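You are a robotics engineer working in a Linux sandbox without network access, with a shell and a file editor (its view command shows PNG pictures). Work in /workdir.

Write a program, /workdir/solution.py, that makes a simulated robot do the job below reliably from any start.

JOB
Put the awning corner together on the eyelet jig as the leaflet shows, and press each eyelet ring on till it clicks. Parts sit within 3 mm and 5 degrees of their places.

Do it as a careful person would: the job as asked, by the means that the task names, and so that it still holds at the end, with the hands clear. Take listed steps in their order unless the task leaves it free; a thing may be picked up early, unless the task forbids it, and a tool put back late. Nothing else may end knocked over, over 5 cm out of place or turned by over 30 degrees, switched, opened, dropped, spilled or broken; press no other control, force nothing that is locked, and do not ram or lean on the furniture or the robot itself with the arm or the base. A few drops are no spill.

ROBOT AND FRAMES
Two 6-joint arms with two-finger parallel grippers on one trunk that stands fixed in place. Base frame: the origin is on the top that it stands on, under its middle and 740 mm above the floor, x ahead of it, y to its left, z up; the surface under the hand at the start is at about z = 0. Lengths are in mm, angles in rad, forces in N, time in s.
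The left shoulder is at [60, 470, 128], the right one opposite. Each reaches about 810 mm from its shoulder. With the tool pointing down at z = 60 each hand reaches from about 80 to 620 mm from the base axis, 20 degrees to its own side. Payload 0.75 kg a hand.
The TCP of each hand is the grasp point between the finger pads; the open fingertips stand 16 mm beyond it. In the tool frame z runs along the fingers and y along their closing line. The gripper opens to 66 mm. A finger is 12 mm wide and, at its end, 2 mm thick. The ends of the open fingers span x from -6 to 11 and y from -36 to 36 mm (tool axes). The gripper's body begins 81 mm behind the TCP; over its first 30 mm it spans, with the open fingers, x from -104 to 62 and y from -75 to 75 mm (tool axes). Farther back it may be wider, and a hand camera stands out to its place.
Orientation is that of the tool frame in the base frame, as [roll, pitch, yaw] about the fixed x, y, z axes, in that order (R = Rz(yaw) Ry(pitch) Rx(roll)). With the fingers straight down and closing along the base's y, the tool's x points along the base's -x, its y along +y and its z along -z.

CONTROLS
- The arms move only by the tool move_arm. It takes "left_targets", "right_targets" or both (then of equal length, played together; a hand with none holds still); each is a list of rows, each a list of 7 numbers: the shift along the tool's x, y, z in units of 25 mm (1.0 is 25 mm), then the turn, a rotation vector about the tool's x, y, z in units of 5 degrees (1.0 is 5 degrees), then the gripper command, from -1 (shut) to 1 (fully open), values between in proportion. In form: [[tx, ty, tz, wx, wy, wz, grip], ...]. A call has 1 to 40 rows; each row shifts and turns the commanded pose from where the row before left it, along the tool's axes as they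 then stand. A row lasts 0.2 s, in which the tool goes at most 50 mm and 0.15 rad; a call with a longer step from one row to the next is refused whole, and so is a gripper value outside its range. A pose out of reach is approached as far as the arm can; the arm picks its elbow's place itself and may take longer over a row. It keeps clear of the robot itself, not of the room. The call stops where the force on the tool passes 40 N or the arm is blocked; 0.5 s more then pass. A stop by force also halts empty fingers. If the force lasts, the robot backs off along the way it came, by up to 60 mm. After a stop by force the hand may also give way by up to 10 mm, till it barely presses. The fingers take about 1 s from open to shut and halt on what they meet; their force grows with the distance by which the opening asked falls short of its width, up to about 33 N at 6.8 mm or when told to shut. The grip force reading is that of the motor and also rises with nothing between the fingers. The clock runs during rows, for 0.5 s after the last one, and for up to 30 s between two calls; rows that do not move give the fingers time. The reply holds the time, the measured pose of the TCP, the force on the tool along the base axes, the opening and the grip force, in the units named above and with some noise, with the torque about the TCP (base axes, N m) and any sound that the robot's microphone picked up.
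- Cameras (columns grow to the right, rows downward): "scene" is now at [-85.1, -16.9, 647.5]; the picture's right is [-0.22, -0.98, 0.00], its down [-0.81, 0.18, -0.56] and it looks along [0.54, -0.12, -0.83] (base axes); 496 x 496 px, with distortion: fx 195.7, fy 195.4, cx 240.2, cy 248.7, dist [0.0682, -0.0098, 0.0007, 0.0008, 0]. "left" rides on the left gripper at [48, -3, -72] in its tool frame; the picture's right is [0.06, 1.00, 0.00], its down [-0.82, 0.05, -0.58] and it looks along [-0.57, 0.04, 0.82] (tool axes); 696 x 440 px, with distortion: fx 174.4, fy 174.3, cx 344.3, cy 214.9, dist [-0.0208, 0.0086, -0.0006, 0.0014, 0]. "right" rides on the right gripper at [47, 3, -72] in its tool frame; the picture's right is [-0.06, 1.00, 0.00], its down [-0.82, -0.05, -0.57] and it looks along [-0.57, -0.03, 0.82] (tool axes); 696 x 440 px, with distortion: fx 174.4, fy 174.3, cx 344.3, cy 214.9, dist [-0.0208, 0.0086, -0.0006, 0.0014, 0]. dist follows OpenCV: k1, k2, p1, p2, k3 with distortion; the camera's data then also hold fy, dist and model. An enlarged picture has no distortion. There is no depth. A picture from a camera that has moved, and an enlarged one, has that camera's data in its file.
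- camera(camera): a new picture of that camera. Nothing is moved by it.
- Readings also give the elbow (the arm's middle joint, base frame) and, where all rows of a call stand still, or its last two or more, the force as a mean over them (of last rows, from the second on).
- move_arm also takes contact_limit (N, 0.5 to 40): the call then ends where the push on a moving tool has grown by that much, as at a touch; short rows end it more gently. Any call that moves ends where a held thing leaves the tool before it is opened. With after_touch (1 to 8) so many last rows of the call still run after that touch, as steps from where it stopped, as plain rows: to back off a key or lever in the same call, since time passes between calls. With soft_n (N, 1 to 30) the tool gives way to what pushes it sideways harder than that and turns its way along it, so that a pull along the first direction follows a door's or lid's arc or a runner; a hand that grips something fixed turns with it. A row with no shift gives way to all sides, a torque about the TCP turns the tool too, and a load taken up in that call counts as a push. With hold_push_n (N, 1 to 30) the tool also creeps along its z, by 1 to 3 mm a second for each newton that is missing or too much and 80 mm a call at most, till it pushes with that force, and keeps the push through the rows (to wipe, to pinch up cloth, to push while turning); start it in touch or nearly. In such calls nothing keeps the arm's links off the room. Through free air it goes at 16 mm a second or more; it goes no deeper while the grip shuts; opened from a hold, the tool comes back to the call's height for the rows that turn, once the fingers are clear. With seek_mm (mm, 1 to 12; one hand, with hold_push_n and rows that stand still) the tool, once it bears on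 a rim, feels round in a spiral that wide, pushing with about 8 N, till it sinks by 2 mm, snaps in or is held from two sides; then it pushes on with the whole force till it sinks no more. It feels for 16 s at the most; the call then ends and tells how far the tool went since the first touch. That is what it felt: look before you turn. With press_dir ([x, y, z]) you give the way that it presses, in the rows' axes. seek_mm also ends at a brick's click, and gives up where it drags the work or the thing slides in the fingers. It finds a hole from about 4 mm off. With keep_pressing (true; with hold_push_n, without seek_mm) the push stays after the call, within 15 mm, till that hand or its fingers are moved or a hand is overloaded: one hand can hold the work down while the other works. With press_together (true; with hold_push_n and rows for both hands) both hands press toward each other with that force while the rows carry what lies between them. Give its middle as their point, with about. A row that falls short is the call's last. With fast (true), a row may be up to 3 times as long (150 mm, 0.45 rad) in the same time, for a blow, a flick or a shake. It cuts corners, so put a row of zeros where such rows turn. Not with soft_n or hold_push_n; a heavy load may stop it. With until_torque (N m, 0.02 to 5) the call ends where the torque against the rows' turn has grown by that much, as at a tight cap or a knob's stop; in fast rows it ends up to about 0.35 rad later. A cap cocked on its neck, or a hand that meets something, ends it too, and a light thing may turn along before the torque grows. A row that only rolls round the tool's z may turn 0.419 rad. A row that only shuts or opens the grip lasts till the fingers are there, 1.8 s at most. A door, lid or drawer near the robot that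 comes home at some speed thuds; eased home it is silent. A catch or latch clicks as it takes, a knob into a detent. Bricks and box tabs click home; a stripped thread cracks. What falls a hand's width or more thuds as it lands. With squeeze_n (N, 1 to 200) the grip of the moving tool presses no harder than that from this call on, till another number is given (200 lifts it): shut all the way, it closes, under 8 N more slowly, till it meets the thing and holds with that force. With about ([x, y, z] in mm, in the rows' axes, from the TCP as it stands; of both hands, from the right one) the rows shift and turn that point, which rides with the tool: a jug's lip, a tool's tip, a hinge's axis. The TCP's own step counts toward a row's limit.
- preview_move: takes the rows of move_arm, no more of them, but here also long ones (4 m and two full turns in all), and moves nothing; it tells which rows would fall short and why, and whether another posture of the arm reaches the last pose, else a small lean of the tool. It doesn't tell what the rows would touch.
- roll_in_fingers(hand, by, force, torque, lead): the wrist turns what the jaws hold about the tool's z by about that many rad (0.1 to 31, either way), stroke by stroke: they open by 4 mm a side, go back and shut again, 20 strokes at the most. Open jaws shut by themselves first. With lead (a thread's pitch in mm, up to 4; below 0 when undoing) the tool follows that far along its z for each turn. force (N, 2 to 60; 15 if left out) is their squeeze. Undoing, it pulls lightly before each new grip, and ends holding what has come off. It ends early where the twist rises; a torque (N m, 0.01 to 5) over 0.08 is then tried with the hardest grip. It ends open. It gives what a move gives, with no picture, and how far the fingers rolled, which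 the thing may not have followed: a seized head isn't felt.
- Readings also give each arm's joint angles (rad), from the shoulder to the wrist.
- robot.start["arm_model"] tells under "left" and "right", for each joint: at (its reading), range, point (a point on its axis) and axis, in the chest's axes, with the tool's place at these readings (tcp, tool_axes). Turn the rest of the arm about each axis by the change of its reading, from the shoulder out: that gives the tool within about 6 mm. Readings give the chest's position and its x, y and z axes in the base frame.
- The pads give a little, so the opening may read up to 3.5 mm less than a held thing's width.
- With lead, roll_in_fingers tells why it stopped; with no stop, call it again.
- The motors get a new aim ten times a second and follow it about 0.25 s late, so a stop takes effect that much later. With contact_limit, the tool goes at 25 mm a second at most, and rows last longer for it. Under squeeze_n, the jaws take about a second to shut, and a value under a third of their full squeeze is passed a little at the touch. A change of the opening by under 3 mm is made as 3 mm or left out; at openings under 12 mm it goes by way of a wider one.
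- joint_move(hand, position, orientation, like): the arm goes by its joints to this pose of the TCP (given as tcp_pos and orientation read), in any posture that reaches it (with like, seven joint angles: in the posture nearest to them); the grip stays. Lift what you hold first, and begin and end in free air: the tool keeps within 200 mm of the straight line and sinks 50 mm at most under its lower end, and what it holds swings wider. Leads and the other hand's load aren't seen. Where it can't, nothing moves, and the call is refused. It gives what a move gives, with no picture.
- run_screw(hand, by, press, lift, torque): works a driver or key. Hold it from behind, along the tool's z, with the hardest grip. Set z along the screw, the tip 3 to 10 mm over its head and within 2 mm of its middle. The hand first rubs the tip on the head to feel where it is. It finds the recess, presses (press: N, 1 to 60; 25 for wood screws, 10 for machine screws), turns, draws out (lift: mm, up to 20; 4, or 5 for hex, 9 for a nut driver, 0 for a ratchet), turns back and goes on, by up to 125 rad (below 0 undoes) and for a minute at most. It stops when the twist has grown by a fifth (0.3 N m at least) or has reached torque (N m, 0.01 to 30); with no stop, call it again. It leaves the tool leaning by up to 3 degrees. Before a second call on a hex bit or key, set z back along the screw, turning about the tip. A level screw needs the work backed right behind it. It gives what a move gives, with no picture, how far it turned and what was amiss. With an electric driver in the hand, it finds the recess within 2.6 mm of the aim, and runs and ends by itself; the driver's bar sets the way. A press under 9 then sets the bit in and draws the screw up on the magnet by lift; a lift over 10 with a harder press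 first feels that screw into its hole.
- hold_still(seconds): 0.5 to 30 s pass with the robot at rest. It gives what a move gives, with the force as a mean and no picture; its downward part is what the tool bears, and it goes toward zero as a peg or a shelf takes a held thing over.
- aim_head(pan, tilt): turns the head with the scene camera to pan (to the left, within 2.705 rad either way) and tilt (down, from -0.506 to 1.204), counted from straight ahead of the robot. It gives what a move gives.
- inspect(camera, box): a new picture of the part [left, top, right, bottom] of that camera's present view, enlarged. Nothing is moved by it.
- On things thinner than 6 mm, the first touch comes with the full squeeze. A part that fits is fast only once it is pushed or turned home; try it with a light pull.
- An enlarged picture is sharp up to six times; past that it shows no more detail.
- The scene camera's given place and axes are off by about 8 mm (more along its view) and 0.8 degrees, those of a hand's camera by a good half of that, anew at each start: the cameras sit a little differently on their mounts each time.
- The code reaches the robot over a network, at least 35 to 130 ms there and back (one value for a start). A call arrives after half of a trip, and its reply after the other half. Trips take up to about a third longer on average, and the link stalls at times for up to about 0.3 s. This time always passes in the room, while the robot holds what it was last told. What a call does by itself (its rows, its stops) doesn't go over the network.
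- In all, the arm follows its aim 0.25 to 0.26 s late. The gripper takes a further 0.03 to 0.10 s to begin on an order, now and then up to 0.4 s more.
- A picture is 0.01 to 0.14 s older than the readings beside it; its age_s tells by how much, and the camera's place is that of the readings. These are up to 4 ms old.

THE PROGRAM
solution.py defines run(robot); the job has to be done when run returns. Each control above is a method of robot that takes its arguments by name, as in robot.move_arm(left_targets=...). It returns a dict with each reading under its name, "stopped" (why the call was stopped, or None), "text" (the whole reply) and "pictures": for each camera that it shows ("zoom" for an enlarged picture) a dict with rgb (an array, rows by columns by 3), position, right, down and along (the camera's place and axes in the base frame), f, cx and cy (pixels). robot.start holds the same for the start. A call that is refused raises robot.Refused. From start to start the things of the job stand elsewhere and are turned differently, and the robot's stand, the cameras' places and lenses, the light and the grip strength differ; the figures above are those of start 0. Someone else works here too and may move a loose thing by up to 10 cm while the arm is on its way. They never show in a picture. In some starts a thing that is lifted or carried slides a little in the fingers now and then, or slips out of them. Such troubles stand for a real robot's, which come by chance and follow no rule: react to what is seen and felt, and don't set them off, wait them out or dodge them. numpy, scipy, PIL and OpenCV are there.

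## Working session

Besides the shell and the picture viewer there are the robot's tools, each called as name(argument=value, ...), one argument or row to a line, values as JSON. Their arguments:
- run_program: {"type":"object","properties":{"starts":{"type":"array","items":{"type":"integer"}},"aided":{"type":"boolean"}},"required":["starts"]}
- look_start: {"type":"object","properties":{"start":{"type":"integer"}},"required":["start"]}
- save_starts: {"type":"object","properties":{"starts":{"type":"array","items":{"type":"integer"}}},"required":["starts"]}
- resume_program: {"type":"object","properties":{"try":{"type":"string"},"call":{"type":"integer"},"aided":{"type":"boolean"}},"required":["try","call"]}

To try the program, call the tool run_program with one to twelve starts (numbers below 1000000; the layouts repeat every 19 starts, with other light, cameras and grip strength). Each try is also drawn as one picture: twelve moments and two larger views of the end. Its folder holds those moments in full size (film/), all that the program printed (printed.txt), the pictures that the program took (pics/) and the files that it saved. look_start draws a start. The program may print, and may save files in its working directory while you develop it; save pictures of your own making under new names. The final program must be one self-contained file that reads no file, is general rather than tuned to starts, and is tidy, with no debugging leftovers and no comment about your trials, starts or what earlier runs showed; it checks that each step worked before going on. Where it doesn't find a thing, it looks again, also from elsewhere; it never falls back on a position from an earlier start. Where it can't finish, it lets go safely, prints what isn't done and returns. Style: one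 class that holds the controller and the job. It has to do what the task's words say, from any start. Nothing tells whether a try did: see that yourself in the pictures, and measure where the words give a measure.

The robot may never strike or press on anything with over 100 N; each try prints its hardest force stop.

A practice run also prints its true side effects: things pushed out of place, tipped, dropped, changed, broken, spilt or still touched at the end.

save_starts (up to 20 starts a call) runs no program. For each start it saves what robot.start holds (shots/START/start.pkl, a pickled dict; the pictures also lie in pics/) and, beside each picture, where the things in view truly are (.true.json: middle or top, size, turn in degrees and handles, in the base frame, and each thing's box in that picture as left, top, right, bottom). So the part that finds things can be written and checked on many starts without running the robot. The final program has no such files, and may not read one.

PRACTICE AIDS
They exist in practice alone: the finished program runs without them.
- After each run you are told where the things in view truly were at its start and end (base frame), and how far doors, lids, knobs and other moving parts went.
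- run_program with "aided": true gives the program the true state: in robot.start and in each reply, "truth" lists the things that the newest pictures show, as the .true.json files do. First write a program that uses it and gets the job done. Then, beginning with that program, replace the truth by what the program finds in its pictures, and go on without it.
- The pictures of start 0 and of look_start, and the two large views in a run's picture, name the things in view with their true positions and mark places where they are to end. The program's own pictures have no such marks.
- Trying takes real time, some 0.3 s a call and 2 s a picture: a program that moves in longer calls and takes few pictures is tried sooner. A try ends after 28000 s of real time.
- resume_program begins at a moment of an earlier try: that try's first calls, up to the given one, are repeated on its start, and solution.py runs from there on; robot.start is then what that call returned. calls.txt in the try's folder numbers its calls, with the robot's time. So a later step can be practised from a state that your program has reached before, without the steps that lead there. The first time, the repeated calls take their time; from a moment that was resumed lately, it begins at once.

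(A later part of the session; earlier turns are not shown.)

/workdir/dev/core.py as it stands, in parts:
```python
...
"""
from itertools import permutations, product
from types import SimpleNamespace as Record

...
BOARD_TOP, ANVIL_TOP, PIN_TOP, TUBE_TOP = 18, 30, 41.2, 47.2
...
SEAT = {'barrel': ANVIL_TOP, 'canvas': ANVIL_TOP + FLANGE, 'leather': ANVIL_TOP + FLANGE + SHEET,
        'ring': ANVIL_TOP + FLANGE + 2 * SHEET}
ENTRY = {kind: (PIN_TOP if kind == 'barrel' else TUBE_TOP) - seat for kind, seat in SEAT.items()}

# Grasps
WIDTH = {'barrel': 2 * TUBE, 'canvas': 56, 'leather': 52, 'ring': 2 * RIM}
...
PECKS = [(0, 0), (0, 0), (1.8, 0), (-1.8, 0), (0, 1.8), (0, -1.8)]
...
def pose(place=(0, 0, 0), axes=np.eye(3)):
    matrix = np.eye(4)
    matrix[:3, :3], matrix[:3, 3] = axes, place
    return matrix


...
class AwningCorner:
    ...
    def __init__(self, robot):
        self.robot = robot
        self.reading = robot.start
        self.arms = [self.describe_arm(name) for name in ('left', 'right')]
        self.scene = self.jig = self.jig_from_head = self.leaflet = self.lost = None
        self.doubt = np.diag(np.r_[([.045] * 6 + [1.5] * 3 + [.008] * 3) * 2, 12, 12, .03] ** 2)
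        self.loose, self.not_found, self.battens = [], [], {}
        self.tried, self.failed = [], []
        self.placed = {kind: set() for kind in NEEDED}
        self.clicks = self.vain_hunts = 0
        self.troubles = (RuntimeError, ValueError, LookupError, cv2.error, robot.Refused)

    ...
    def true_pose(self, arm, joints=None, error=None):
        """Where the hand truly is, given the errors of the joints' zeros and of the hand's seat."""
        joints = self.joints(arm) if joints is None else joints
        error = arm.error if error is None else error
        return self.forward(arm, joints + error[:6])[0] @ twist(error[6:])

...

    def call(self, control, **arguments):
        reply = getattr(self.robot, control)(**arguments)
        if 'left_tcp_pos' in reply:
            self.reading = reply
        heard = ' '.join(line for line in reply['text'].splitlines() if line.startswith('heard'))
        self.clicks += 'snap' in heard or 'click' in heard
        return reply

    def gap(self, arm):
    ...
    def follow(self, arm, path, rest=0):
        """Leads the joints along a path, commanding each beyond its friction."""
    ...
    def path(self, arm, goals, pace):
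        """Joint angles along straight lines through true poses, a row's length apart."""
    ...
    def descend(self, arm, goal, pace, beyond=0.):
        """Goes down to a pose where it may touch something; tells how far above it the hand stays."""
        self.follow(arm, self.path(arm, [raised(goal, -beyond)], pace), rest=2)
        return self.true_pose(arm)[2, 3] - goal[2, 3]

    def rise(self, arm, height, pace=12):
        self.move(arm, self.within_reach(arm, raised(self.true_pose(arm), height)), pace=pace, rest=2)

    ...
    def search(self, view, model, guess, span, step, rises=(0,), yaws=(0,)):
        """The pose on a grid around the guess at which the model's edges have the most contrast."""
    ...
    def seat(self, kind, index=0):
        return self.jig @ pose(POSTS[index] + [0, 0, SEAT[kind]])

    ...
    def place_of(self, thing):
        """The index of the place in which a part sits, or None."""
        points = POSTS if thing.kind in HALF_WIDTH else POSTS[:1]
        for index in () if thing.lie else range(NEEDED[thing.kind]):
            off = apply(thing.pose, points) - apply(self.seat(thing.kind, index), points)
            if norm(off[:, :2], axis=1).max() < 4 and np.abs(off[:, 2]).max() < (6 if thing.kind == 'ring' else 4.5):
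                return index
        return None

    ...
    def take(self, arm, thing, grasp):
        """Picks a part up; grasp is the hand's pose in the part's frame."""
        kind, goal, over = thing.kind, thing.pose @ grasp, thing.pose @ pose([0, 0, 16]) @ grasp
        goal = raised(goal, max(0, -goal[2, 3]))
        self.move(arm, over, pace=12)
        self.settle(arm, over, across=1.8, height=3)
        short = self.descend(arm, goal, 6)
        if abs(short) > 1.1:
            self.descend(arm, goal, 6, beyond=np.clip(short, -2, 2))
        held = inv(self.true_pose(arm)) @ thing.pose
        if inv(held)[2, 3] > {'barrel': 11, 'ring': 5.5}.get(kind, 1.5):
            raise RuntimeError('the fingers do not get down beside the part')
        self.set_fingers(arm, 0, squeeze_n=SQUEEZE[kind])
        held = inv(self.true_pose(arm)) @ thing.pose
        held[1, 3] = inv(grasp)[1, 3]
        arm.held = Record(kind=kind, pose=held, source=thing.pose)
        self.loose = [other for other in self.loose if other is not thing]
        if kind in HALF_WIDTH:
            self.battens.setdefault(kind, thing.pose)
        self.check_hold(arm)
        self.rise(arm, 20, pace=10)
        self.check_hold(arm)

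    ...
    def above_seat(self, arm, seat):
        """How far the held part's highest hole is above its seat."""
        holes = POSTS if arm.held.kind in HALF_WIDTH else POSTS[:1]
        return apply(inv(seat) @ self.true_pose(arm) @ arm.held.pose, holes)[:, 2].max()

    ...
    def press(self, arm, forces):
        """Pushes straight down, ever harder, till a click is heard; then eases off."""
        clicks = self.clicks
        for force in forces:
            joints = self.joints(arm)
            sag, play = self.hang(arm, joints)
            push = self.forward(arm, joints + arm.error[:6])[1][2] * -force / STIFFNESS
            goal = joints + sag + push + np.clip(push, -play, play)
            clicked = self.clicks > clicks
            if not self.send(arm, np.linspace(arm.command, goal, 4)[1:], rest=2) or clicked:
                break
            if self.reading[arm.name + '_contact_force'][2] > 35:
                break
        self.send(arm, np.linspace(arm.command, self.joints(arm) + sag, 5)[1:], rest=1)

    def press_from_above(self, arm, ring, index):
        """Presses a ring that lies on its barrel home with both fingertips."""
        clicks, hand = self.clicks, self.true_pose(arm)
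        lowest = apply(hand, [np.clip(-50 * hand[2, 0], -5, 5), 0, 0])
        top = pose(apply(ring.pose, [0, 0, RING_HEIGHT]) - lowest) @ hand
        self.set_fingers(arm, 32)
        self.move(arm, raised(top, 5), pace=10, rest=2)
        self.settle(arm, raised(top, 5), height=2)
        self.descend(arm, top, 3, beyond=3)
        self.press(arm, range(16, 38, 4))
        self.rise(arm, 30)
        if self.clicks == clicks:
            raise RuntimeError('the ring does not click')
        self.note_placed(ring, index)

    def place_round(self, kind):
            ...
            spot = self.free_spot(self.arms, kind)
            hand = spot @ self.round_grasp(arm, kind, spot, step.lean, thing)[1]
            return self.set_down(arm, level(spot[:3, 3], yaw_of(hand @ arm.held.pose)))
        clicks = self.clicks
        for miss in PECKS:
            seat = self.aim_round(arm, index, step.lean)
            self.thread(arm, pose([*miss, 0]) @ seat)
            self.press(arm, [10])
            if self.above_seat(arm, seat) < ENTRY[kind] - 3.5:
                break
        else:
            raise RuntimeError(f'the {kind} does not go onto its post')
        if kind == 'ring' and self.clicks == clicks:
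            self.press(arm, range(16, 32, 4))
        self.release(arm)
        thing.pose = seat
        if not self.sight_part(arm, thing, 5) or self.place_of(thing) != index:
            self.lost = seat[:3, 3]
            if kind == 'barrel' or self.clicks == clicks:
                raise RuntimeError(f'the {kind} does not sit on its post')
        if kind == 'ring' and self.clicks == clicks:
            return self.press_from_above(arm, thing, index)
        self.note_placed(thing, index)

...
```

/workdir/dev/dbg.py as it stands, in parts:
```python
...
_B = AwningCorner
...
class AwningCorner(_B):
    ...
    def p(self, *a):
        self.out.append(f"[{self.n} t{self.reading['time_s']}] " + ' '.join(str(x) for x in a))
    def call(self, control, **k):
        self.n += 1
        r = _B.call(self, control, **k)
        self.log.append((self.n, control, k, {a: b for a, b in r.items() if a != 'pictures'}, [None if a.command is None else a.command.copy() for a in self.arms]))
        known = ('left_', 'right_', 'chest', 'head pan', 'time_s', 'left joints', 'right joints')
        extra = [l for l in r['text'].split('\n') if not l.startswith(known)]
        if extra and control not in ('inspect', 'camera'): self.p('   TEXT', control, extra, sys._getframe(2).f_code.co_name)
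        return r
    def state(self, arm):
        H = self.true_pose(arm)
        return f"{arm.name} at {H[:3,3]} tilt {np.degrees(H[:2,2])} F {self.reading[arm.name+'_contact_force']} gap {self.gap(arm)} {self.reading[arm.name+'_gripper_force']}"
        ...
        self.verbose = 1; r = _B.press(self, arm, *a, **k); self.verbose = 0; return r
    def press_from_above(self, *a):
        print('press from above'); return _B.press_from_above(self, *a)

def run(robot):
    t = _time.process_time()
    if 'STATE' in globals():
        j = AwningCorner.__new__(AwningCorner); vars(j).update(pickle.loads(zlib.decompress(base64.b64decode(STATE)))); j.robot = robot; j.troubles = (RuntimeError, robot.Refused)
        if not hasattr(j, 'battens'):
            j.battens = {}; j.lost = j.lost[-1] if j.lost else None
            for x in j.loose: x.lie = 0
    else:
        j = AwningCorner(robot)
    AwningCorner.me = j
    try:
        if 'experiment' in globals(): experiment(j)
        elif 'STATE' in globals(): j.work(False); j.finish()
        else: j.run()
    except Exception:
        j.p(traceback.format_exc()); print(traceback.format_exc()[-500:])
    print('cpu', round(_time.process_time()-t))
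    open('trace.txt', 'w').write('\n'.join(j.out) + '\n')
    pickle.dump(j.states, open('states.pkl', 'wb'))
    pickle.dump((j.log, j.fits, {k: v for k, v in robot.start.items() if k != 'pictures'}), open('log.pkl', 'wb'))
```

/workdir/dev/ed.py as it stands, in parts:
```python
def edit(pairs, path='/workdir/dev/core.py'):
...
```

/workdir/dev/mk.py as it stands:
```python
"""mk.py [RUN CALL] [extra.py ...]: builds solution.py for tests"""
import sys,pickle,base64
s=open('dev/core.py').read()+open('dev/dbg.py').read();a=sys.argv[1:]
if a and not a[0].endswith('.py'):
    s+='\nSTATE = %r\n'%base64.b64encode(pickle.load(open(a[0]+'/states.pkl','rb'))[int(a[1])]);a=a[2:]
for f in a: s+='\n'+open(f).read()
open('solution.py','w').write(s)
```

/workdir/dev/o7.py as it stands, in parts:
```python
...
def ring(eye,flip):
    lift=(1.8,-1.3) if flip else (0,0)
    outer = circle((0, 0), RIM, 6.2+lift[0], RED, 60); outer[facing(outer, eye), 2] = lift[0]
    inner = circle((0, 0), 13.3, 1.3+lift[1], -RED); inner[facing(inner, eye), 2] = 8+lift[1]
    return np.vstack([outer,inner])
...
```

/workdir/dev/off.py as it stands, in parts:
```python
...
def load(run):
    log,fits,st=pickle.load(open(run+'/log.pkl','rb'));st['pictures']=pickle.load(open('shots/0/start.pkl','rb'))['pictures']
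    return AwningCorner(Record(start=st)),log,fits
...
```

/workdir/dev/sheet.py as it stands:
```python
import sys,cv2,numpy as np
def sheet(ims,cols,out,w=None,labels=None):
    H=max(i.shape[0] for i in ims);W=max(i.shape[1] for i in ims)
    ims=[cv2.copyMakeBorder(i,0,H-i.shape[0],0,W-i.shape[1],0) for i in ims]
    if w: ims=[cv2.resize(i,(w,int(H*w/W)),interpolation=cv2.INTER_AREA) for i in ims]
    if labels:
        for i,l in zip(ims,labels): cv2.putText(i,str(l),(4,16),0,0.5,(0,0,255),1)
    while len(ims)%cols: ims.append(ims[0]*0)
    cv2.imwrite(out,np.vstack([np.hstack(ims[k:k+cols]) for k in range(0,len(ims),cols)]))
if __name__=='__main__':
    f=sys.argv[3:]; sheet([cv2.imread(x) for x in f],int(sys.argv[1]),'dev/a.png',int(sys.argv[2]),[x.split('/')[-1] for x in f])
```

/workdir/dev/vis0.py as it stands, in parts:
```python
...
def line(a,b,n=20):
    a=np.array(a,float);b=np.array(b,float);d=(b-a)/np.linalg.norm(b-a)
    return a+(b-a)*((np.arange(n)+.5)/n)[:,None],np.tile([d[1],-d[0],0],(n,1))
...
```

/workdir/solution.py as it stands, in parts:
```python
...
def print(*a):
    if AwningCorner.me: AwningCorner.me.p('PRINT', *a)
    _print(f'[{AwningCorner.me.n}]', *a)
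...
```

```bash
cd /workdir; awk '/^\[(10[0-9]|11[0-9]|12[0-2]) /' runs/035_start84/trace.txt | cut -c1-200; grep -h -o "heard: [a-z ,]*" runs/0[23]*/trace.txt | sort | uniq -c; grep -l "heard:.*pop" runs/*/trace.txt; python3 dev/sheet.py 3 600 runs/035_start84/fit0{21,23,24,53,59,66}.jpg
```

```text
[101 t166.0]   bare? 1 True 0.91 0.72 n 58 score 0.54
[101 t166.0]  fit24 sight_part:barrel share 0.00 n 0 at [318.16 -41.28   0.  ] tilt [0. 0.] yaw 0.0 d [0. 0. 0.]
[101 t166.0]  fit25 sight_part:barrel180 share 0.00 n 0 at [318.16 -41.28   0.  ] tilt [0. 0.] yaw 0.0 d [0. 0. 0.]
[101 t166.0]  fit26 side:barrel124 share 0.00 n 0 at [318.16 -41.28   0.  ] tilt [0. 0.] yaw 0.0 d [0. 0. 0.]
[101 t166.0]  fit27 side:barrel50 share 0.00 n 0 at [318.16 -41.28   0.  ] tilt [0. 0.] yaw 0.0 d [0. 0. 0.]
[107 t179.8] CLOSE SURVEY [('c', 204, 310, 14), ('l', 342, -363, 14), ('r', 416, -26, 0), ('r', 100, -282, 0), ('r', 402, -127, 0)]
[109 t183.0]   bare? 1 True 0.96 0.72 n 58 score 0.49
[109 t183.0]  fit28 sight_part:barrel share 0.00 n 0 at [319.05 -42.83   0.  ] tilt [0. 0.] yaw 0.0 d [0. 0. 0.]
[109 t183.0]  fit29 sight_part:barrel180 share 0.00 n 0 at [319.05 -42.83   0.  ] tilt [0. 0.] yaw 0.0 d [0. 0. 0.]
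[109 t183.0]  fit30 side:barrel124 share 0.00 n 0 at [319.05 -42.83   0.  ] tilt [0. 0.] yaw 0.0 d [0. 0. 0.]
[109 t183.0]  fit31 side:barrel50 share 0.00 n 0 at [319.05 -42.83   0.  ] tilt [0. 0.] yaw 0.0 d [0. 0. 0.]
[112 t190.3]   bare? 1 False 0.64 1.00 n 73 score 1.36
[112 t190.3]  fit32 sight_part:barrel share 0.00 n 18 at [312.55  -8.93  48.17] tilt [-1.1  -2.31] yaw -0.02 d [ -6.06 -76.1   48.17]
[112 t190.3]  fit33 sight_part:barrel180 share 0.25 n 25 at [314.82  -7.28  51.56] tilt [2.32 1.69] yaw -0.03 d [ -3.78 -74.45  51.56]
[112 t190.3]  fit34 side:barrel124 share 0.83 n 91 at [316.31 -45.26  11.41] tilt [ 2.84 13.32] yaw 118.18 d [  -2.3  -112.43   11.41]
[112 t190.3]  fit35 side:barrel50 share 0.48 n 51 at [317.53 -50.85  -1.08] tilt [-2.1   0.44] yaw 18.67 d [  -1.08 -118.03   -1.08]
[112 t190.3] HUNTED [('c', 204, 310, 14), ('l', 342, -363, 14), ('r', 416, -26, 0), ('r', 100, -282, 0), ('r', 402, -127, 0), ('b', 317, -41, 9, 113)]
[112 t190.3] PRINT set upright barrel 113
[112 t190.3] APPROACH barrel right [317.25 -40.85   9.06] yaw 113 lean [0. 0.] posture [  1.04   0.93 514.72] crowd 0.0
[115 t203.6]   bare? 1 False 0.62 0.96 n 77 score 1.30
[115 t203.6]  fit36 sight_part:barrel share 0.96 n 96 at [317.82 -40.68  31.27] tilt [ 0.03 -0.56] yaw 112.83 d [ 0.57  0.17 22.21]
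[115 t203.6] CHECKPOINT 115
[118 t214.1]  fit37 sight_jig share 0.84 n 241 at [208.76 -43.26   0.21] tilt [ 0.09 -0.15] yaw 0.26 d [-0.29  0.01  0.21]
[118 t214.1]   learn res [-0.21 -0.01  0.15] [0.11 0.08 0.02] dq [-0.3 -0.6  0.8 -0.3  1.3 -2.7] jig [209.39 -43.4 ]
[118 t214.1] APPROACH canvas left [203.59 309.53  14.  ] yaw -20 lean [0. 0.] posture [ -0.76   0.41 272.66] crowd 0.0
[120 t218.2]  fit38 sight_part:canvas share 0.85 n 140 at [191.45 309.29   9.72] tilt [-0.62  0.68] yaw -17.72 d [-12.13  -0.25  -4.28]
[122 t220.7]  fit39 sight_part:canvas share 0.78 n 117 at [191.72 309.52  11.01] tilt [-0.18  0.35] yaw -17.86 d [0.26 0.24 1.29]
      1 heard: pop
    206 heard: snap
runs/035_start84/trace.txt
```

View /workdir/dev/a.png

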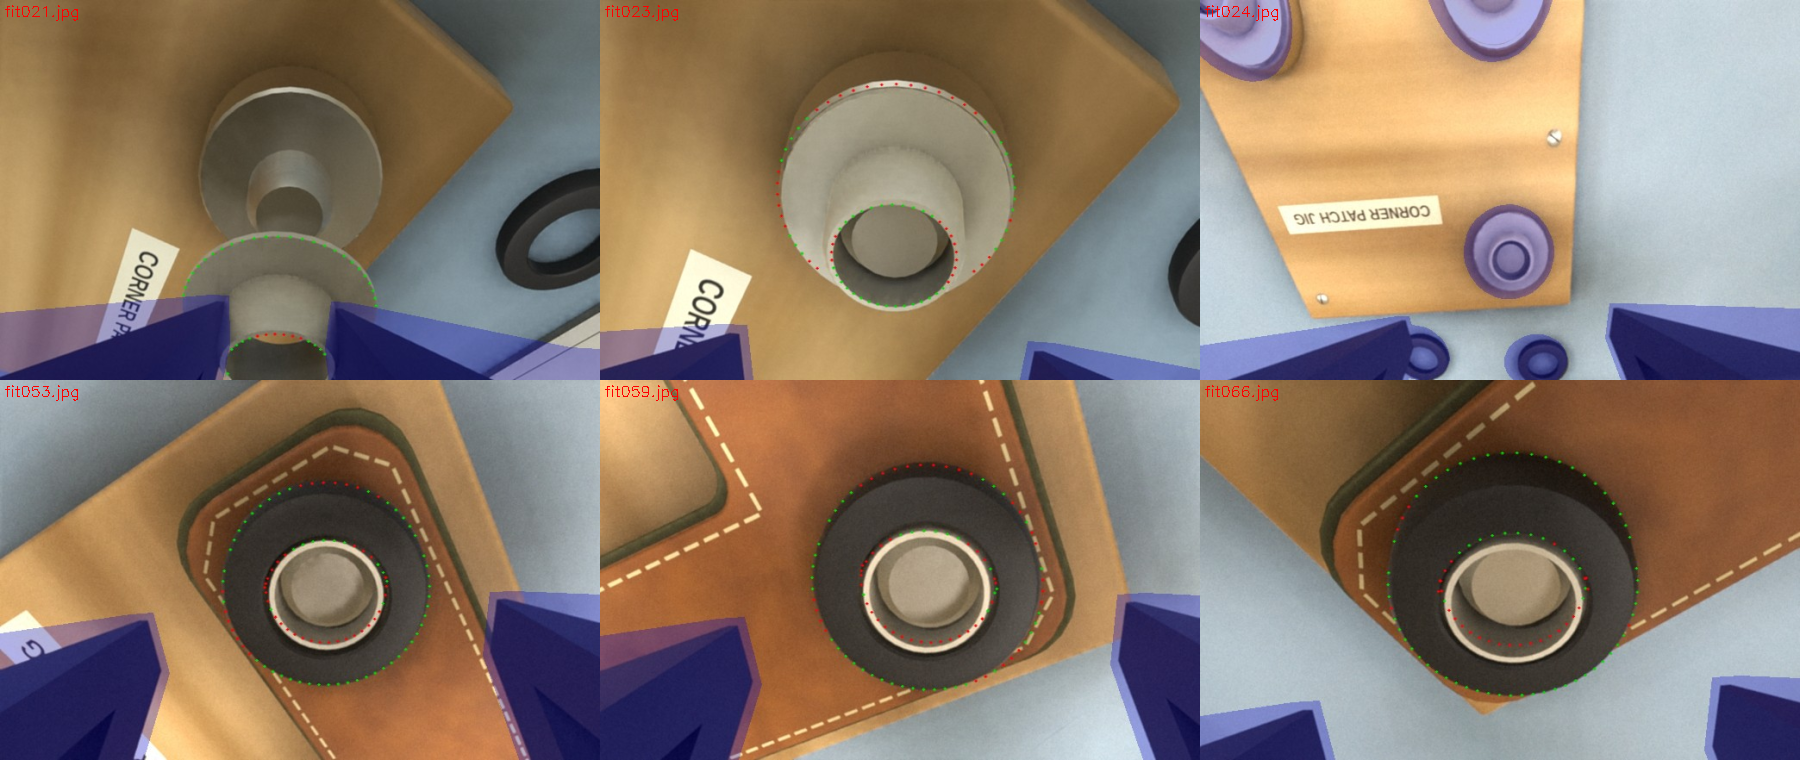

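```bash
cd /workdir; python3 - <<'E'
import pickle,numpy as np
np.set_printoptions(precision=2,suppress=True,linewidth=200)
log,fits,start=pickle.load(open('runs/035_start84/log.pkl','rb'))
for n,c,k,r,cmd in log:
    if n in (184,185,186,187,188,189,190,191,210,211,212,213):
        rows=np.array(k['right_targets'])
        print(n,c,'sum',rows[:,:3].sum(0)*25,rows[:,3:6].sum(0)*5,len(rows),rows[0,6].round(2),r['right_tcp_pos'],r['right_contact_force'],r['right_torque'],r['right_finger_gap'],[l for l in r['text'].split('\n') if l.startswith('heard')])
    if n==188: R=k['right_targets']
open('solution.py','w').write('''
import numpy as np
R=%r
def show(tag,r):
    print(tag,r['time_s'],r['right_tcp_pos'],r['right_contact_force'],r['right_torque'],r['right_finger_gap'],[l for l in r['text'].split('\\n') if l.startswith('heard')])
def run(robot):
    show('start',robot.start)
    show('still',robot.hold_still(seconds=3))
    for row in R:
        show('row',robot.move_arm(right_targets=[row]))
    for i in range(8):
        show('up',robot.move_arm(right_targets=[[0,0,-.02,0,0,0,-1]]))
    r=robot.move_arm(right_targets=[[0,0,0,0,0,0,.8]]); show('open',r)
    r=robot.move_arm(right_targets=[[0,0,-1,0,0,0,.8]]*2); show('rise',r)
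'''%R)
E
sed -n 184,190p runs/035_start84/calls.txt | cut -c1-150
```

```text
184 move_arm sum [ -7.11   0.53 -12.03] [-0.2  -2.3  -0.01] 5 -1.0 [215.4, -155.5, 55.4] [-0.2, 0.2, 0.4] [0.09, -0.04, 0.01] 42.1 []
185 move_arm sum [ 9.86 -0.53 16.86] [ 0.36  2.9  -0.17] 5 -1.0 [215.6, -155.5, 54.8] [0.0, 0.8, 17.7] [-0.06, 0.14, -0.04] 42.1 []
186 move_arm sum [ 1.67 -0.13  3.56] [ 0.07  0.41 -0.11] 5 -1.0 [215.8, -155.6, 53.4] [1.1, 2.3, 19.7] [-0.08, -0.14, -0.03] 41.8 ['heard: snap']
187 move_arm sum [ 1.84 -0.22  4.34] [ 0.03  0.32 -0.12] 5 -1.0 [215.8, -155.6, 53.3] [-0.9, 1.3, 30.0] [-0.26, 0.06, -0.19] 41.8 []
188 move_arm sum [-13.52   0.45 -23.01] [-0.25 -4.03  0.13] 5 -1.0 [215.7, -155.6, 54.0] [0.5, -0.1, 4.1] [0.03, 0.01, -0.01] 41.8 ['heard: pop']
189 move_arm sum [0. 0. 0.] [0. 0. 0.] 1 0.82 [215.7, -155.4, 54.0] [-0.9, 0.6, 0.4] [-0.03, 0.02, -0.01] 59.8 []
190 move_arm sum [0. 0. 0.] [0. 0. 0.] 2 0.82 [215.7, -155.4, 54.0] [0.0, -0.4, 0.8] [0.0, 0.05, 0.01] 59.8 []
191 move_arm sum [ -2.5   -1.13 -38.35] [ 0.11 -0.94  0.05] 5 0.82 [215.6, -156.0, 84.8] [-0.5, 0.4, -2.0] [0.05, -0.07, 0.02] 59.8 []
210 move_arm sum [ 1.7  -0.18  5.2 ] [ 0.13  0.51 -0.01] 5 -1.0 [215.6, -44.5, 53.2] [1.0, 3.5, 22.1] [-0.07, 0.18, -0.04] 42.1 ['heard: snap']
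211 move_arm sum [ 1.65 -0.02  5.59] [ 0.05  0.47 -0.02] 5 -1.0 [215.6, -44.5, 52.9] [0.8, 3.3, 28.2] [-0.11, 0.01, -0.09] 41.8 []
212 move_arm sum [-12.84   0.82 -33.97] [-0.23 -4.98  0.21] 5 -1.0 [215.5, -44.4, 52.9] [0.0, 2.3, -0.7] [-0.08, -0.01, -0.06] 41.8 []
213 move_arm sum [0. 0. 0.] [0. 0. 0.] 1 0.82 [213.8, -43.7, 53.1] [-0.4, 0.8, -0.2] [0.06, 0.0, -0.03] 59.8 []
184 326.1 s move_arm
185 327.7 s move_arm
186 329.4 s move_arm
187 331.0 s move_arm
188 332.6 s move_arm
189 333.6 s move_arm
190 334.6 s move_arm
```

resume_program(
  try="035_start84",
  call=187,
)

```text
start 84: the program ran to its end; ended at 347 s after 16 calls; force stops 0; side effects: none; picture: runs/036_start84/film.png
truly, at the start (base frame, mm): canvas corner patch middle [233.0, 238.0, 16.0], turned -108.0 degrees; leather wear strip middle [365.0, -442.0, 16.0], turned -126.0 degrees; eyelet barrel middle [136.0, -24.0, 9.0], turned 159.0 degrees; eyelet barrel middle [242.0, 91.0, 9.0], turned 8.0 degrees; eyelet barrel middle [400.0, 90.0, 9.0], turned -133.0 degrees; eyelet ring middle [408.0, -126.0, 4.0], turned 66.0 degrees; eyelet ring middle [420.0, -24.0, 4.0], turned 102.0 degrees; eyelet ring middle [105.0, -287.0, 4.0], turned 157.0 degrees; batten rest middle [234.0, 236.0, 7.0], turned -108.0 degrees; leaflet middle [561.0, -100.0, 133.0], turned -90.0 degrees; batten rest middle [366.0, -444.0, 7.0], turned -126.0 degrees
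truly, at the end (base frame, mm): canvas corner patch middle [267.0, -101.0, 34.0], turned -90.0 degrees; leather wear strip middle [267.0, -101.0, 37.0], turned -90.0 degrees; eyelet barrel middle [212.0, -155.0, 39.0], turned -158.0 degrees; eyelet barrel middle [212.0, -45.0, 39.0], turned -3.0 degrees; eyelet barrel middle [322.0, -45.0, 39.0], turned 163.0 degrees; eyelet ring middle [408.0, -126.0, 4.0], turned 66.0 degrees; eyelet ring middle [420.0, -24.0, 4.0], turned 102.0 degrees; eyelet ring middle [212.0, -156.0, 44.0], turned 141.0 degrees; batten rest middle [365.0, -444.0, 7.0], turned -126.0 degrees; batten rest middle [235.0, 236.0, 7.0], turned -107.0 degrees; leaflet middle [561.0, -100.0, 133.0], turned -90.0 degrees
start 331.0 [215.7, -155.5, 53.2] [0.2, 0.9, 30.2] [-0.25, 0.06, -0.17] 41.8 []
still 334.6 [215.6, -155.5, 53.3] [-1.4, 0.1, 30.9] [-0.05, 0.09, -0.08] 41.8 ['heard: pop']
row 335.4 [215.6, -155.5, 53.2] [-0.1, 0.1, 21.7] [-0.1, 0.0, 0.04] 41.8 ['heard: snap']
row 336.2 [215.6, -155.5, 53.2] [0.3, 0.7, 15.2] [-0.17, 0.01, 0.04] 41.8 []
row 337.0 [215.7, -155.6, 53.9] [0.2, -0.9, 8.8] [0.02, -0.01, 0.02] 41.8 ['heard: pop']
row 337.8 [215.7, -155.5, 54.0] [0.2, -1.1, 4.3] [0.03, 0.01, -0.04] 41.8 []
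row 338.6 [215.7, -155.5, 54.1] [-0.1, 0.2, 0.9] [0.03, -0.01, 0.04] 41.8 []
up 339.4 [215.7, -155.4, 54.1] [-0.6, 0.1, 1.1] [0.0, 0.01, 0.03] 41.8 []
up 340.2 [215.7, -155.4, 54.1] [-0.2, -1.5, 0.6] [0.01, 0.0, -0.02] 41.8 []
up 341.0 [215.7, -155.4, 54.2] [-0.9, -0.5, -0.2] [0.06, 0.01, 0.0] 41.8 []
up 341.8 [215.6, -155.7, 54.2] [-0.4, -1.2, 0.1] [0.06, -0.03, -0.01] 41.8 []
up 342.6 [215.5, -155.8, 54.3] [-0.8, -0.3, -2.0] [0.07, -0.03, 0.02] 41.8 []
up 343.4 [215.5, -155.8, 54.4] [-0.8, -0.9, -0.6] [0.06, -0.03, -0.01] 41.8 []
up 344.2 [215.2, -156.2, 54.8] [-0.1, 0.2, -0.5] [0.12, -0.03, 0.04] 41.8 []
up 345.1 [215.2, -156.2, 54.9] [0.0, 1.1, -1.0] [0.09, -0.02, 0.03] 41.8 []
open 346.1 [215.0, -156.0, 55.1] [-0.5, -0.1, -1.9] [0.04, -0.03, -0.03] 59.8 []
rise 347.1 [214.2, -156.8, 100.1] [-0.8, -0.4, -2.1] [0.0, 0.01, -0.01] 59.8 []
```

```bash
cd /workdir; python3 - <<'E'
import pickle,numpy as np,re,glob
np.set_printoptions(precision=2,suppress=True,linewidth=200)
for s,ns in ((81,(31,32,33,34,42,43,44,45,46,47)),(85,(162,163,164,165)),(91,(210,211,212,213))):
    log,fits,start=pickle.load(open(f'runs/035_start{s}/log.pkl','rb'))
    print(s)
    for n,c,k,r,cmd in log:
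        if n in ns and 'right_targets' in k:
            rows=np.array(k['right_targets'])
            print(n,c,'sum',rows[:,:3].sum(0)*25,len(rows),rows[0,6].round(2),r['right_tcp_pos'],r['right_contact_force'],r['right_torque'],r['right_finger_gap'])
sh=[];bare=[];tips=[]
for f in sorted(glob.glob('runs/02[2-6]*/trace.txt')+glob.glob('runs/035*/trace.txt')):
    L=open(f).read().split('\n')
    for i,l in enumerate(L):
        if ' release ' in l:
            for m in L[i+1:i+4]:
                q=re.search(r'sight_part:barrel share (\S+).* d \[(.*)\]',m)
                if q: sh.append((float(q[1]),*map(float,q[2].split())));break
                q=re.search(r'bare\? \d (\w+) (\S+) (\S+) n \d+ score (\S+)',m)
                if q: bare.append(float(q[4]))
                if 'APPROACH' in m or 'CHECK' in m: break
        q=re.search(r'took \w+ at .* tilt \[(.*?)\].* gap (4\S+) .*tips in part \[(.*)\]',l)
        if q: tips.append((np.hypot(*map(float,q[1].split())),float(q[3].split()[2])))
sh=np.array(sh);print(len(sh),np.sort(sh[:,0])[:12],np.abs(sh[:,1:]).max(0));print(np.sort(bare)[:10])
tips=np.array(tips)
for a,b in ((0,5),(5,15),(15,25)):
    t=tips[(tips[:,0]>=a)&(tips[:,0]<b),1]; print(a,len(t),np.percentile(t,[0,5,50,95,100]))
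E
```

```text
81
31 move_arm sum [ 0.04  0.91 13.02] 3 0.39 [150.1, 59.9, 38.3] [0.3, 1.4, 1.1] [-0.05, 0.02, -0.02] 46.0
32 move_arm sum [ 0.22  0.6  16.81] 5 0.39 [150.5, 61.0, 18.8] [0.1, 0.7, 0.9] [-0.05, -0.01, 0.0] 46.0
33 move_arm sum [ -6.85   3.62 -22.02] 3 0.39 [150.8, 64.7, 26.6] [0.1, -2.7, -0.6] [0.03, -0.04, -0.01] 46.0
34 move_arm sum [ 252.03 -424.55 -245.61] 18 0.39 [257.0, -464.3, 255.3] [-1.4, 0.2, -2.2] [-0.03, -0.04, -0.01] 46.0
42 move_arm sum [ -1.75  -0.01 -10.78] 3 0.39 [148.4, 61.0, 36.2] [1.4, 5.0, -0.1] [0.03, 0.0, 0.03] 46.0
43 move_arm sum [ 2.94  0.67 27.6 ] 5 0.39 [149.1, 61.9, 19.4] [-0.3, -1.1, 1.0] [-0.05, 0.02, 0.07] 46.0
44 move_arm sum [ -3.01  -0.83 -16.5 ] 3 0.39 [147.1, 62.7, 21.5] [2.0, 6.0, -0.9] [0.0, 0.03, 0.01] 46.0
45 move_arm sum [0. 0. 0.] 1 -1.0 [146.2, 61.2, 21.1] [0.7, 2.3, -0.3] [0.03, 0.03, 0.02] 24.4
46 move_arm sum [0. 0. 0.] 2 -1.0 [146.2, 61.3, 21.3] [0.3, 2.0, -0.4] [0.02, 0.04, 0.03] 24.4
47 move_arm sum [ -4.65  -2.29 -24.62] 5 -1.0 [145.9, 62.6, 40.6] [-0.1, -0.7, -2.1] [0.07, 0.06, 0.01] 24.4
85
162 move_arm sum [ 4.43 -0.14 10.85] 2 0.82 [404.8, -21.1, 34.9] [0.2, -0.5, 1.0] [-0.03, -0.02, 0.04] 60.5
163 move_arm sum [ 4.81 -0.32 14.71] 5 0.82 [405.3, -21.7, 17.7] [-0.9, -2.4, 2.2] [0.09, 0.02, 0.05] 60.5
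164 move_arm sum [-11.15   7.45 -21.97] 3 0.82 [406.8, -19.6, 25.7] [-0.5, 0.4, -2.4] [0.08, -0.06, 0.01] 60.5
165 move_arm sum [  92.66 -453.99 -223.53] 16 0.82 [256.0, -470.1, 256.6] [0.2, 1.1, -2.8] [-0.05, -0.05, -0.02] 60.5
91
210 move_arm sum [ 1.5  -4.05 11.17] 2 0.82 [468.0, -173.4, 34.2] [-1.3, 0.5, 1.1] [-0.04, 0.08, 0.01] 59.5
211 move_arm sum [ 5.11  0.38 14.69] 5 0.82 [468.2, -173.5, 18.4] [0.0, 0.4, 1.7] [-0.04, 0.06, -0.01] 59.5
212 move_arm sum [-12.61   4.04 -16.69] 3 0.82 [470.0, -173.4, 21.9] [1.3, 1.1, -1.5] [-0.04, 0.05, 0.01] 59.5
213 move_arm sum [ 187.84 -285.45 -247.44] 14 0.82 [252.9, -470.2, 255.8] [0.0, 0.6, -0.6] [-0.01, -0.02, -0.03] 59.5
84 [0.54 0.56 0.56 0.58 0.64 0.69 0.69 0.7  0.72 0.73 0.74 0.75] [4.87 2.23 2.9 ]
[1.05 1.07 1.07 1.08 1.1  1.11 1.12 1.14 1.15 1.16]
0 97 [-4.9   0.45  1.6   2.82  4.77]
5 6 [1.55 1.69 2.68 6.42 7.36]
15 26 [-3.78 -2.05  3.51  6.    7.33]
```

```bash
cd /workdir; python3 - <<'E'
import sys
sys.path.insert(0,'/workdir/dev'); from ed import edit
edit([
("""from itertools import permutations, product
""", """import re
from itertools import permutations, product
"""),
("""ENTRY = {kind: (PIN_TOP if kind == 'barrel' else TUBE_TOP) - seat for kind, seat in SEAT.items()}
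""", """ENTRY = {kind: (PIN_TOP if kind == 'barrel' else TUBE_TOP) - seat for kind, seat in SEAT.items()}
LEEWAY = {'barrel': (6, 4.5), 'canvas': (5, 4.5), 'leather': (5, 4.5), 'ring': (4, 6)}   # as seen: across, up
"""),
("""        self.clicks = self.vain_hunts = 0
""", """        self.pressing, self.clicked, self.vain_hunts = None, set(), 0
"""),
("""    def call(self, control, **arguments):
""", """    def call(self, control, **arguments):
        \"\"\"Runs a control, and listens whether the ring being pressed clicks on or pops off again.\"\"\"
"""),
("""        heard = ' '.join(line for line in reply['text'].splitlines() if line.startswith('heard'))
        self.clicks += 'snap' in heard or 'click' in heard
""", """        heard = ' '.join(line for line in reply['text'].splitlines() if line.startswith('heard'))
        for sound in re.findall('snap|click|pop', heard) if self.pressing is not None else ():
            (self.clicked.discard if sound == 'pop' else self.clicked.add)(self.pressing)
"""),
("""            if norm(off[:, :2], axis=1).max() < 4 and np.abs(off[:, 2]).max() < (6 if thing.kind == 'ring' else 4.5):
""", """            if (np.c_[norm(off[:, :2], axis=1), np.abs(off[:, 2])] < LEEWAY[thing.kind]).all():
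"""),
("""        if abs(short) > 1.1:
            self.descend(arm, goal, 6, beyond=np.clip(short, -2, 2))
""", """        if short < -1.1:
            self.follow(arm, self.path(arm, [over], 12), rest=1)
        if abs(short) > 1.1:
            self.descend(arm, goal, 6, beyond=np.clip(short, -3, 2))
"""),
("""        \"\"\"Pushes straight down, ever harder, till a click is heard; then eases off.\"\"\"
        clicks = self.clicks
""", """        \"\"\"Pushes straight down, ever harder, till one push after the click; then eases off.\"\"\"
"""),
("""            clicked = self.clicks > clicks
""", """            clicked = self.pressing in self.clicked
"""),
("""        \"\"\"Presses a ring that lies on its barrel home with both fingertips.\"\"\"
        clicks, hand = self.clicks, self.true_pose(arm)
""", """        \"\"\"Presses a ring right home with both fingertips; held by its rim, it may stop just short.\"\"\"
        self.pressing, hand = index, self.true_pose(arm)
"""),
("""        self.press(arm, range(16, 38, 4))
        self.rise(arm, 30)
        if self.clicks == clicks:
""", """        self.press(arm, range(20, 38, 4))
        self.rise(arm, 30)
        if index not in self.clicked:
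"""),
("""        clicks = self.clicks
        for miss in PECKS:
""", """        self.pressing = index if kind == 'ring' else None
        for miss in PECKS:
"""),
("""            if self.above_seat(arm, seat) < ENTRY[kind] - 3.5:
""", """            if self.pressing in self.clicked or self.above_seat(arm, seat) < ENTRY[kind] - 3.5:
"""),
("""        if kind == 'ring' and self.clicks == clicks:
            self.press(arm, range(16, 32, 4))
""", """        if kind == 'ring' and index not in self.clicked:
            self.press(arm, range(16, 32, 4))
"""),
("""            self.lost = seat[:3, 3]
            if kind == 'barrel' or self.clicks == clicks:
                raise RuntimeError(f'the {kind} does not sit on its post')
        if kind == 'ring' and self.clicks == clicks:
            return self.press_from_above(arm, thing, index)
""", """            thing.pose, self.lost = seat, seat[:3, 3]
            if self.pressing not in self.clicked:
                raise RuntimeError(f'the {kind} does not sit on its post')
        if kind == 'ring':
            return self.press_from_above(arm, thing, index)
"""),
])
edit([("""    def press_from_above(self, *a):
        print('press from above'); return _B.press_from_above(self, *a)
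""", """    def press_from_above(self, arm, ring, index):
        if index not in self.clicked: print('press from above, unclicked')
        self.p('FROM ABOVE', ring.pose[:3,3], self.state(arm)); return _B.press_from_above(self, arm, ring, index)
"""),
("""        if extra and control not in ('inspect', 'camera')""", """        if 'pop' in r['text']: print('POP')
        if extra and control not in ('inspect', 'camera')"""),
("""        if not hasattr(j, 'battens'):""", """        if not hasattr(j, 'clicked'): j.clicked = set(j.placed['ring']); j.pressing = None
        if not hasattr(j, 'battens'):"""),
], 'dev/dbg.py')
E
grep -n "clicks" dev/core.py; python3 dev/mk.py runs/035_start84 169; grep CHECKP runs/035_start84/trace.txt | tr '\n' ' '
```

```text
399:        """Runs a control, and listens whether the ring being pressed clicks on or pops off again."""
[8 t8.4] CHECKPOINT 8 [15 t23.6] CHECKPOINT 15 [26 t43.9] CHECKPOINT 26 [48 t79.1] CHECKPOINT 48 [69 t115.6] CHECKPOINT 69 [99 t161.3] CHECKPOINT 99 [115 t203.6] CHECKPOINT 115 [141 t249.6] CHECKPOINT 141 [169 t297.9] CHECKPOINT 169 [192 t336.2] CHECKPOINT 192 [216 t377.2] CHECKPOINT 216 
```

resume_program(
  try="035_start84",
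  call=169,
)

```text
start 84: the program ran to its end; ended at 453 s after 95 calls; force stops 0; side effects: none; picture: runs/037_start84/film.png
truly, at the start (base frame, mm): canvas corner patch middle [233.0, 238.0, 16.0], turned -108.0 degrees; leather wear strip middle [365.0, -442.0, 16.0], turned -126.0 degrees; eyelet barrel middle [136.0, -24.0, 9.0], turned 159.0 degrees; eyelet barrel middle [242.0, 91.0, 9.0], turned 8.0 degrees; eyelet barrel middle [400.0, 90.0, 9.0], turned -133.0 degrees; eyelet ring middle [408.0, -126.0, 4.0], turned 66.0 degrees; eyelet ring middle [420.0, -24.0, 4.0], turned 102.0 degrees; eyelet ring middle [105.0, -287.0, 4.0], turned 157.0 degrees; batten rest middle [234.0, 236.0, 7.0], turned -108.0 degrees; leaflet middle [561.0, -100.0, 133.0], turned -90.0 degrees; batten rest middle [366.0, -444.0, 7.0], turned -126.0 degrees
truly, at the end (base frame, mm): canvas corner patch middle [267.0, -100.0, 34.0], turned -89.0 degrees; leather wear strip middle [267.0, -100.0, 37.0], turned -89.0 degrees; eyelet barrel middle [212.0, -155.0, 39.0], turned -158.0 degrees; eyelet barrel middle [212.0, -45.0, 39.0], turned -5.0 degrees; eyelet barrel middle [322.0, -45.0, 39.0], turned 161.0 degrees; eyelet ring middle [212.0, -45.0, 43.0], turned -38.0 degrees; eyelet ring middle [322.0, -45.0, 43.0], turned 162.0 degrees; eyelet ring middle [212.0, -155.0, 43.0], turned 141.0 degrees; batten rest middle [365.0, -444.0, 7.0], turned -126.0 degrees; batten rest middle [235.0, 236.0, 7.0], turned -107.0 degrees
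[264] The awning corner is together.
[264] cpu 3
```

```bash
cd /workdir; grep -v -E "fit[0-9]|held|CHECK" runs/037_start84/trace.txt | cut -c1-170
```

```text
[169 t297.9] APPROACH ring right [  99.57 -282.26    0.  ] yaw 77 lean [0. 0.] posture [  1.36  -0.01 214.74] crowd 0.0
[174 t306.3]   settle 0 from [-0.53  0.04 -0.75] to [-0.53  0.04 -0.75] [0.02 0.01 0.06] bias [ 1. -1.  5.  1. -8.  1.]
[178 t312.0]   took right at [ 104.18 -286.2    19.62] tilt [-0.13 -0.04] F [-0.2, -1.3, -2.7] gap 42.5 25.9 tips in part [-0.09 -0.38  2.05]
[181 t317.4]   settle 0 from [-0.12 -0.39  0.96] to [-0.12 -0.39  0.96] [-0.23  0.14  0.2 ] bias [ 1. -2.  1.  1. -3.  3.]
[182 t322.7] LOWER ring short -0.55 side [-0.44 -0.54] right at [ 211.17 -153.36   41.91] tilt [-0.59 -0.73] F [-0.2, 1.6, 1.2] gap 42.5 25.7
[183 t324.3]      press right at [ 211.11 -152.92   40.91] tilt [-0.5  -0.58] F [0.6, 0.3, 13.8] gap 42.1 25.7
[184 t325.9]      press right at [ 211.13 -152.8    41.11] tilt [-0.45 -0.48] F [-0.4, -0.8, 0.5] gap 42.1 25.9
[184 t325.9]   above seat 0.9
[185 t327.5]      press right at [ 211.57 -153.31   40.2 ] tilt [-0.31 -0.48] F [0.3, 1.5, 18.0] gap 42.1 25.5
[186 t329.1]    TEXT move_arm ['heard: snap'] send
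[186 t329.1]      press right at [ 211.53 -152.66   38.7 ] tilt [-0.2  -0.29] F [2.3, 3.8, 20.6] gap 42.1 25.3
[187 t330.7]      press right at [ 211.53 -152.66   38.4 ] tilt [-0.2  -0.29] F [0.2, 2.0, 30.2] gap 42.1 25.3
[188 t332.4]      press right at [ 211.45 -152.54   38.5 ] tilt [-0.14 -0.19] F [-0.6, -1.9, 0.0] gap 41.8 25.1
[188 t332.4]   release right at [ 211.45 -152.54   38.5 ] tilt [-0.14 -0.19] F [-0.6, -1.9, 0.0] gap 41.8 25.1 part [ 211.73 -152.4    36.68]
[192 t336.0] FROM ABOVE [ 212.64 -152.14   37.06] right at [ 209.9  -152.43   68.92] tilt [-0.2  -0.16] F [0.3, -0.3, -2.5] gap 59.8 0.1
[195 t339.8]   settle 0 from [-0.19 -0.22  0.47] to [-0.19 -0.22  0.47] [-0.14 -0.    0.19] bias [ 2. -2. -1.  1. -0.  2.]
[197 t343.0]      press right at [ 212.9  -151.8    47.28] tilt [0.14 0.33] F [0.9, 1.4, 25.1] gap 32.0 0.5
[198 t344.6]      press right at [ 212.82 -151.78   47.38] tilt [0.19 0.43] F [0.8, 1.1, 1.3] gap 32.0 0.0
[199 t346.2] APPROACH ring right [ 401.96 -127.03    0.  ] yaw 177 lean [0. 0.] posture [  0.79   2.3  490.65] crowd 4.3
[205 t355.5]   settle 1 from [-0.34 -1.79 -1.22] to [-0.21 -0.08 -0.88] [ 0.35  0.05 -0.18] bias [ 0. -4.  2.  1. -2.  3.]
[210 t362.7]   took right at [ 408.4  -121.94   22.98] tilt [-0.06  0.24] F [0.3, -0.1, -2.7] gap 42.1 25.9 tips in part [-0.72  0.04  0.95]
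[215 t372.4]   settle 2 from [1.46 0.92 0.6 ] to [0.11 0.08 1.11] [-0.08  0.24  0.03] bias [ 0. -4.  1.  1. -2.  2.]
[216 t377.6] LOWER ring short 1.11 side [-1.19 -0.66] right at [209.86 -43.95  42.34] tilt [-0.3  -0.38] F [-0.2, 1.0, 2.0] gap 42.1 25.6
[217 t379.2]      press right at [210.19 -44.02  39.84] tilt [-0.26 -0.27] F [0.1, -0.2, 11.9] gap 42.1 25.3
[218 t380.9]      press right at [210.19 -43.92  40.04] tilt [-0.26 -0.27] F [0.4, -0.4, 0.7] gap 42.1 25.1
[218 t380.9]   above seat 1.0
[219 t382.5]      press right at [210.44 -43.77  39.64] tilt [-0.11 -0.09] F [0.2, 1.6, 18.2] gap 41.8 25.8
[220 t384.1]    TEXT move_arm ['heard: snap'] send
[220 t384.1]      press right at [210.19 -43.62  38.73] tilt [0.03 0.1 ] F [0.6, 3.5, 22.1] gap 41.8 25.7
[221 t385.7]      press right at [210.21 -43.58  38.53] tilt [0.1  0.26] F [1.8, 3.5, 28.2] gap 41.8 25.3
[222 t387.3]      press right at [210.01 -43.49  38.63] tilt [0.1  0.26] F [0.5, 0.1, -3.2] gap 41.8 25.3
[222 t387.3]   release right at [210.01 -43.49  38.63] tilt [0.1  0.26] F [0.5, 0.1, -3.2] gap 41.8 25.3 part [210.4  -42.97  37.87]
[226 t391.1] FROM ABOVE [211.3  -42.49  37.23] right at [209.87 -42.95  72.08] tilt [0.19 0.59] F [0.8, 0.7, -1.6] gap 59.8 0.0
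[229 t395.2]   settle 0 from [ 0.61 -0.33  0.2 ] to [ 0.61 -0.33  0.2 ] [-0.16 -0.08  0.08] bias [ 0. -2. -0.  2. -0.  2.]
[231 t398.4]      press right at [211.74 -41.74  47.13] tilt [0.31 0.79] F [1.0, 2.9, 22.9] gap 32.0 0.6
[232 t400.0]      press right at [211.54 -41.61  47.33] tilt [0.31 0.92] F [0.7, 0.8, 1.7] gap 32.0 0.1
[233 t401.6] APPROACH ring right [416.08 -26.23   0.  ] yaw 3 lean [20.  1.] posture [  1.    -0.94 530.44] crowd 13.6
[238 t409.2]   settle 0 from [-0.13 -0.64  0.52] to [-0.13 -0.64  0.52] [ 0.   -0.03  0.29] bias [ 0. -2.  1. -2. -1. -1.]
[242 t415.1]   took right at [420.06 -19.61  23.89] tilt [19.88  1.12] F [0.2, 0.1, -3.0] gap 42.5 25.9 tips in part [-0.29 -0.01  2.51]
[245 t420.0]   settle 0 from [-0.1   0.34 -0.45] to [-0.1   0.34 -0.45] [ 0.04  0.18 -0.17] bias [-1. -0.  1.  2. -2. -2.]
[246 t425.2] LOWER ring short 0.94 side [-1.51 -0.52] right at [320.39 -42.65  44.42] tilt [ 9.91 16.12] F [0.5, 2.2, 1.5] gap 42.5 26.6
[247 t426.9]      press right at [320.29 -42.99  42.6 ] tilt [ 9.93 15.98] F [2.3, 5.6, 10.3] gap 42.1 26.1
[248 t428.5]      press right at [320.19 -42.67  42.92] tilt [ 9.88 16.08] F [0.8, 0.9, -0.8] gap 42.1 26.0
[248 t428.5]   above seat 1.6
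[249 t430.1]      press right at [319.96 -43.41  42.09] tilt [ 9.76 15.9 ] F [3.8, 3.4, 15.9] gap 42.1 25.4
[250 t431.7]    TEXT move_arm ['heard: snap'] send
[250 t431.7]      press right at [319.74 -43.14  40.89] tilt [ 9.7  15.81] F [7.2, 12.5, 15.1] gap 41.8 25.0
[251 t433.3]      press right at [319.81 -43.15  40.88] tilt [ 9.63 15.72] F [6.4, 9.9, 21.4] gap 41.8 24.9
[252 t434.9]      press right at [319.73 -42.83  40.99] tilt [ 9.68 15.82] F [0.0, -0.1, -0.2] gap 41.8 24.5
[252 t434.9]   release right at [319.73 -42.83  40.99] tilt [ 9.68 15.82] F [0.0, -0.1, -0.2] gap 41.8 24.5 part [320.08 -42.46  38.43]
[256 t438.8] FROM ABOVE [321.67 -40.37  38.18] right at [320.31 -41.96  75.52] tilt [ 9.68 15.81] F [-0.2, 0.0, -2.3] gap 59.8 0.0
[259 t442.9]   settle 0 from [-0.22  0.39  1.19] to [-0.22  0.39  1.19] [0.01 0.22 0.01] bias [-1. -0.  2.  2. -2. -2.]
[261 t446.1]      press right at [324.4  -36.64  49.73] tilt [ 9.92 15.98] F [3.6, 5.4, 22.9] gap 31.7 0.1
[262 t447.7]      press right at [324.19 -36.87  50.11] tilt [ 9.92 15.85] F [-0.1, 0.7, 2.4] gap 31.7 0.1
[264 t452.8] PRINT The awning corner is together.
[264 t452.8] PRINT cpu 3
```

```bash
cd /workdir; echo "TIP_HEIGHT['ring'] = .5" > /tmp/y.py; python3 dev/mk.py /tmp/y.py
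```

```text
(no output)
```

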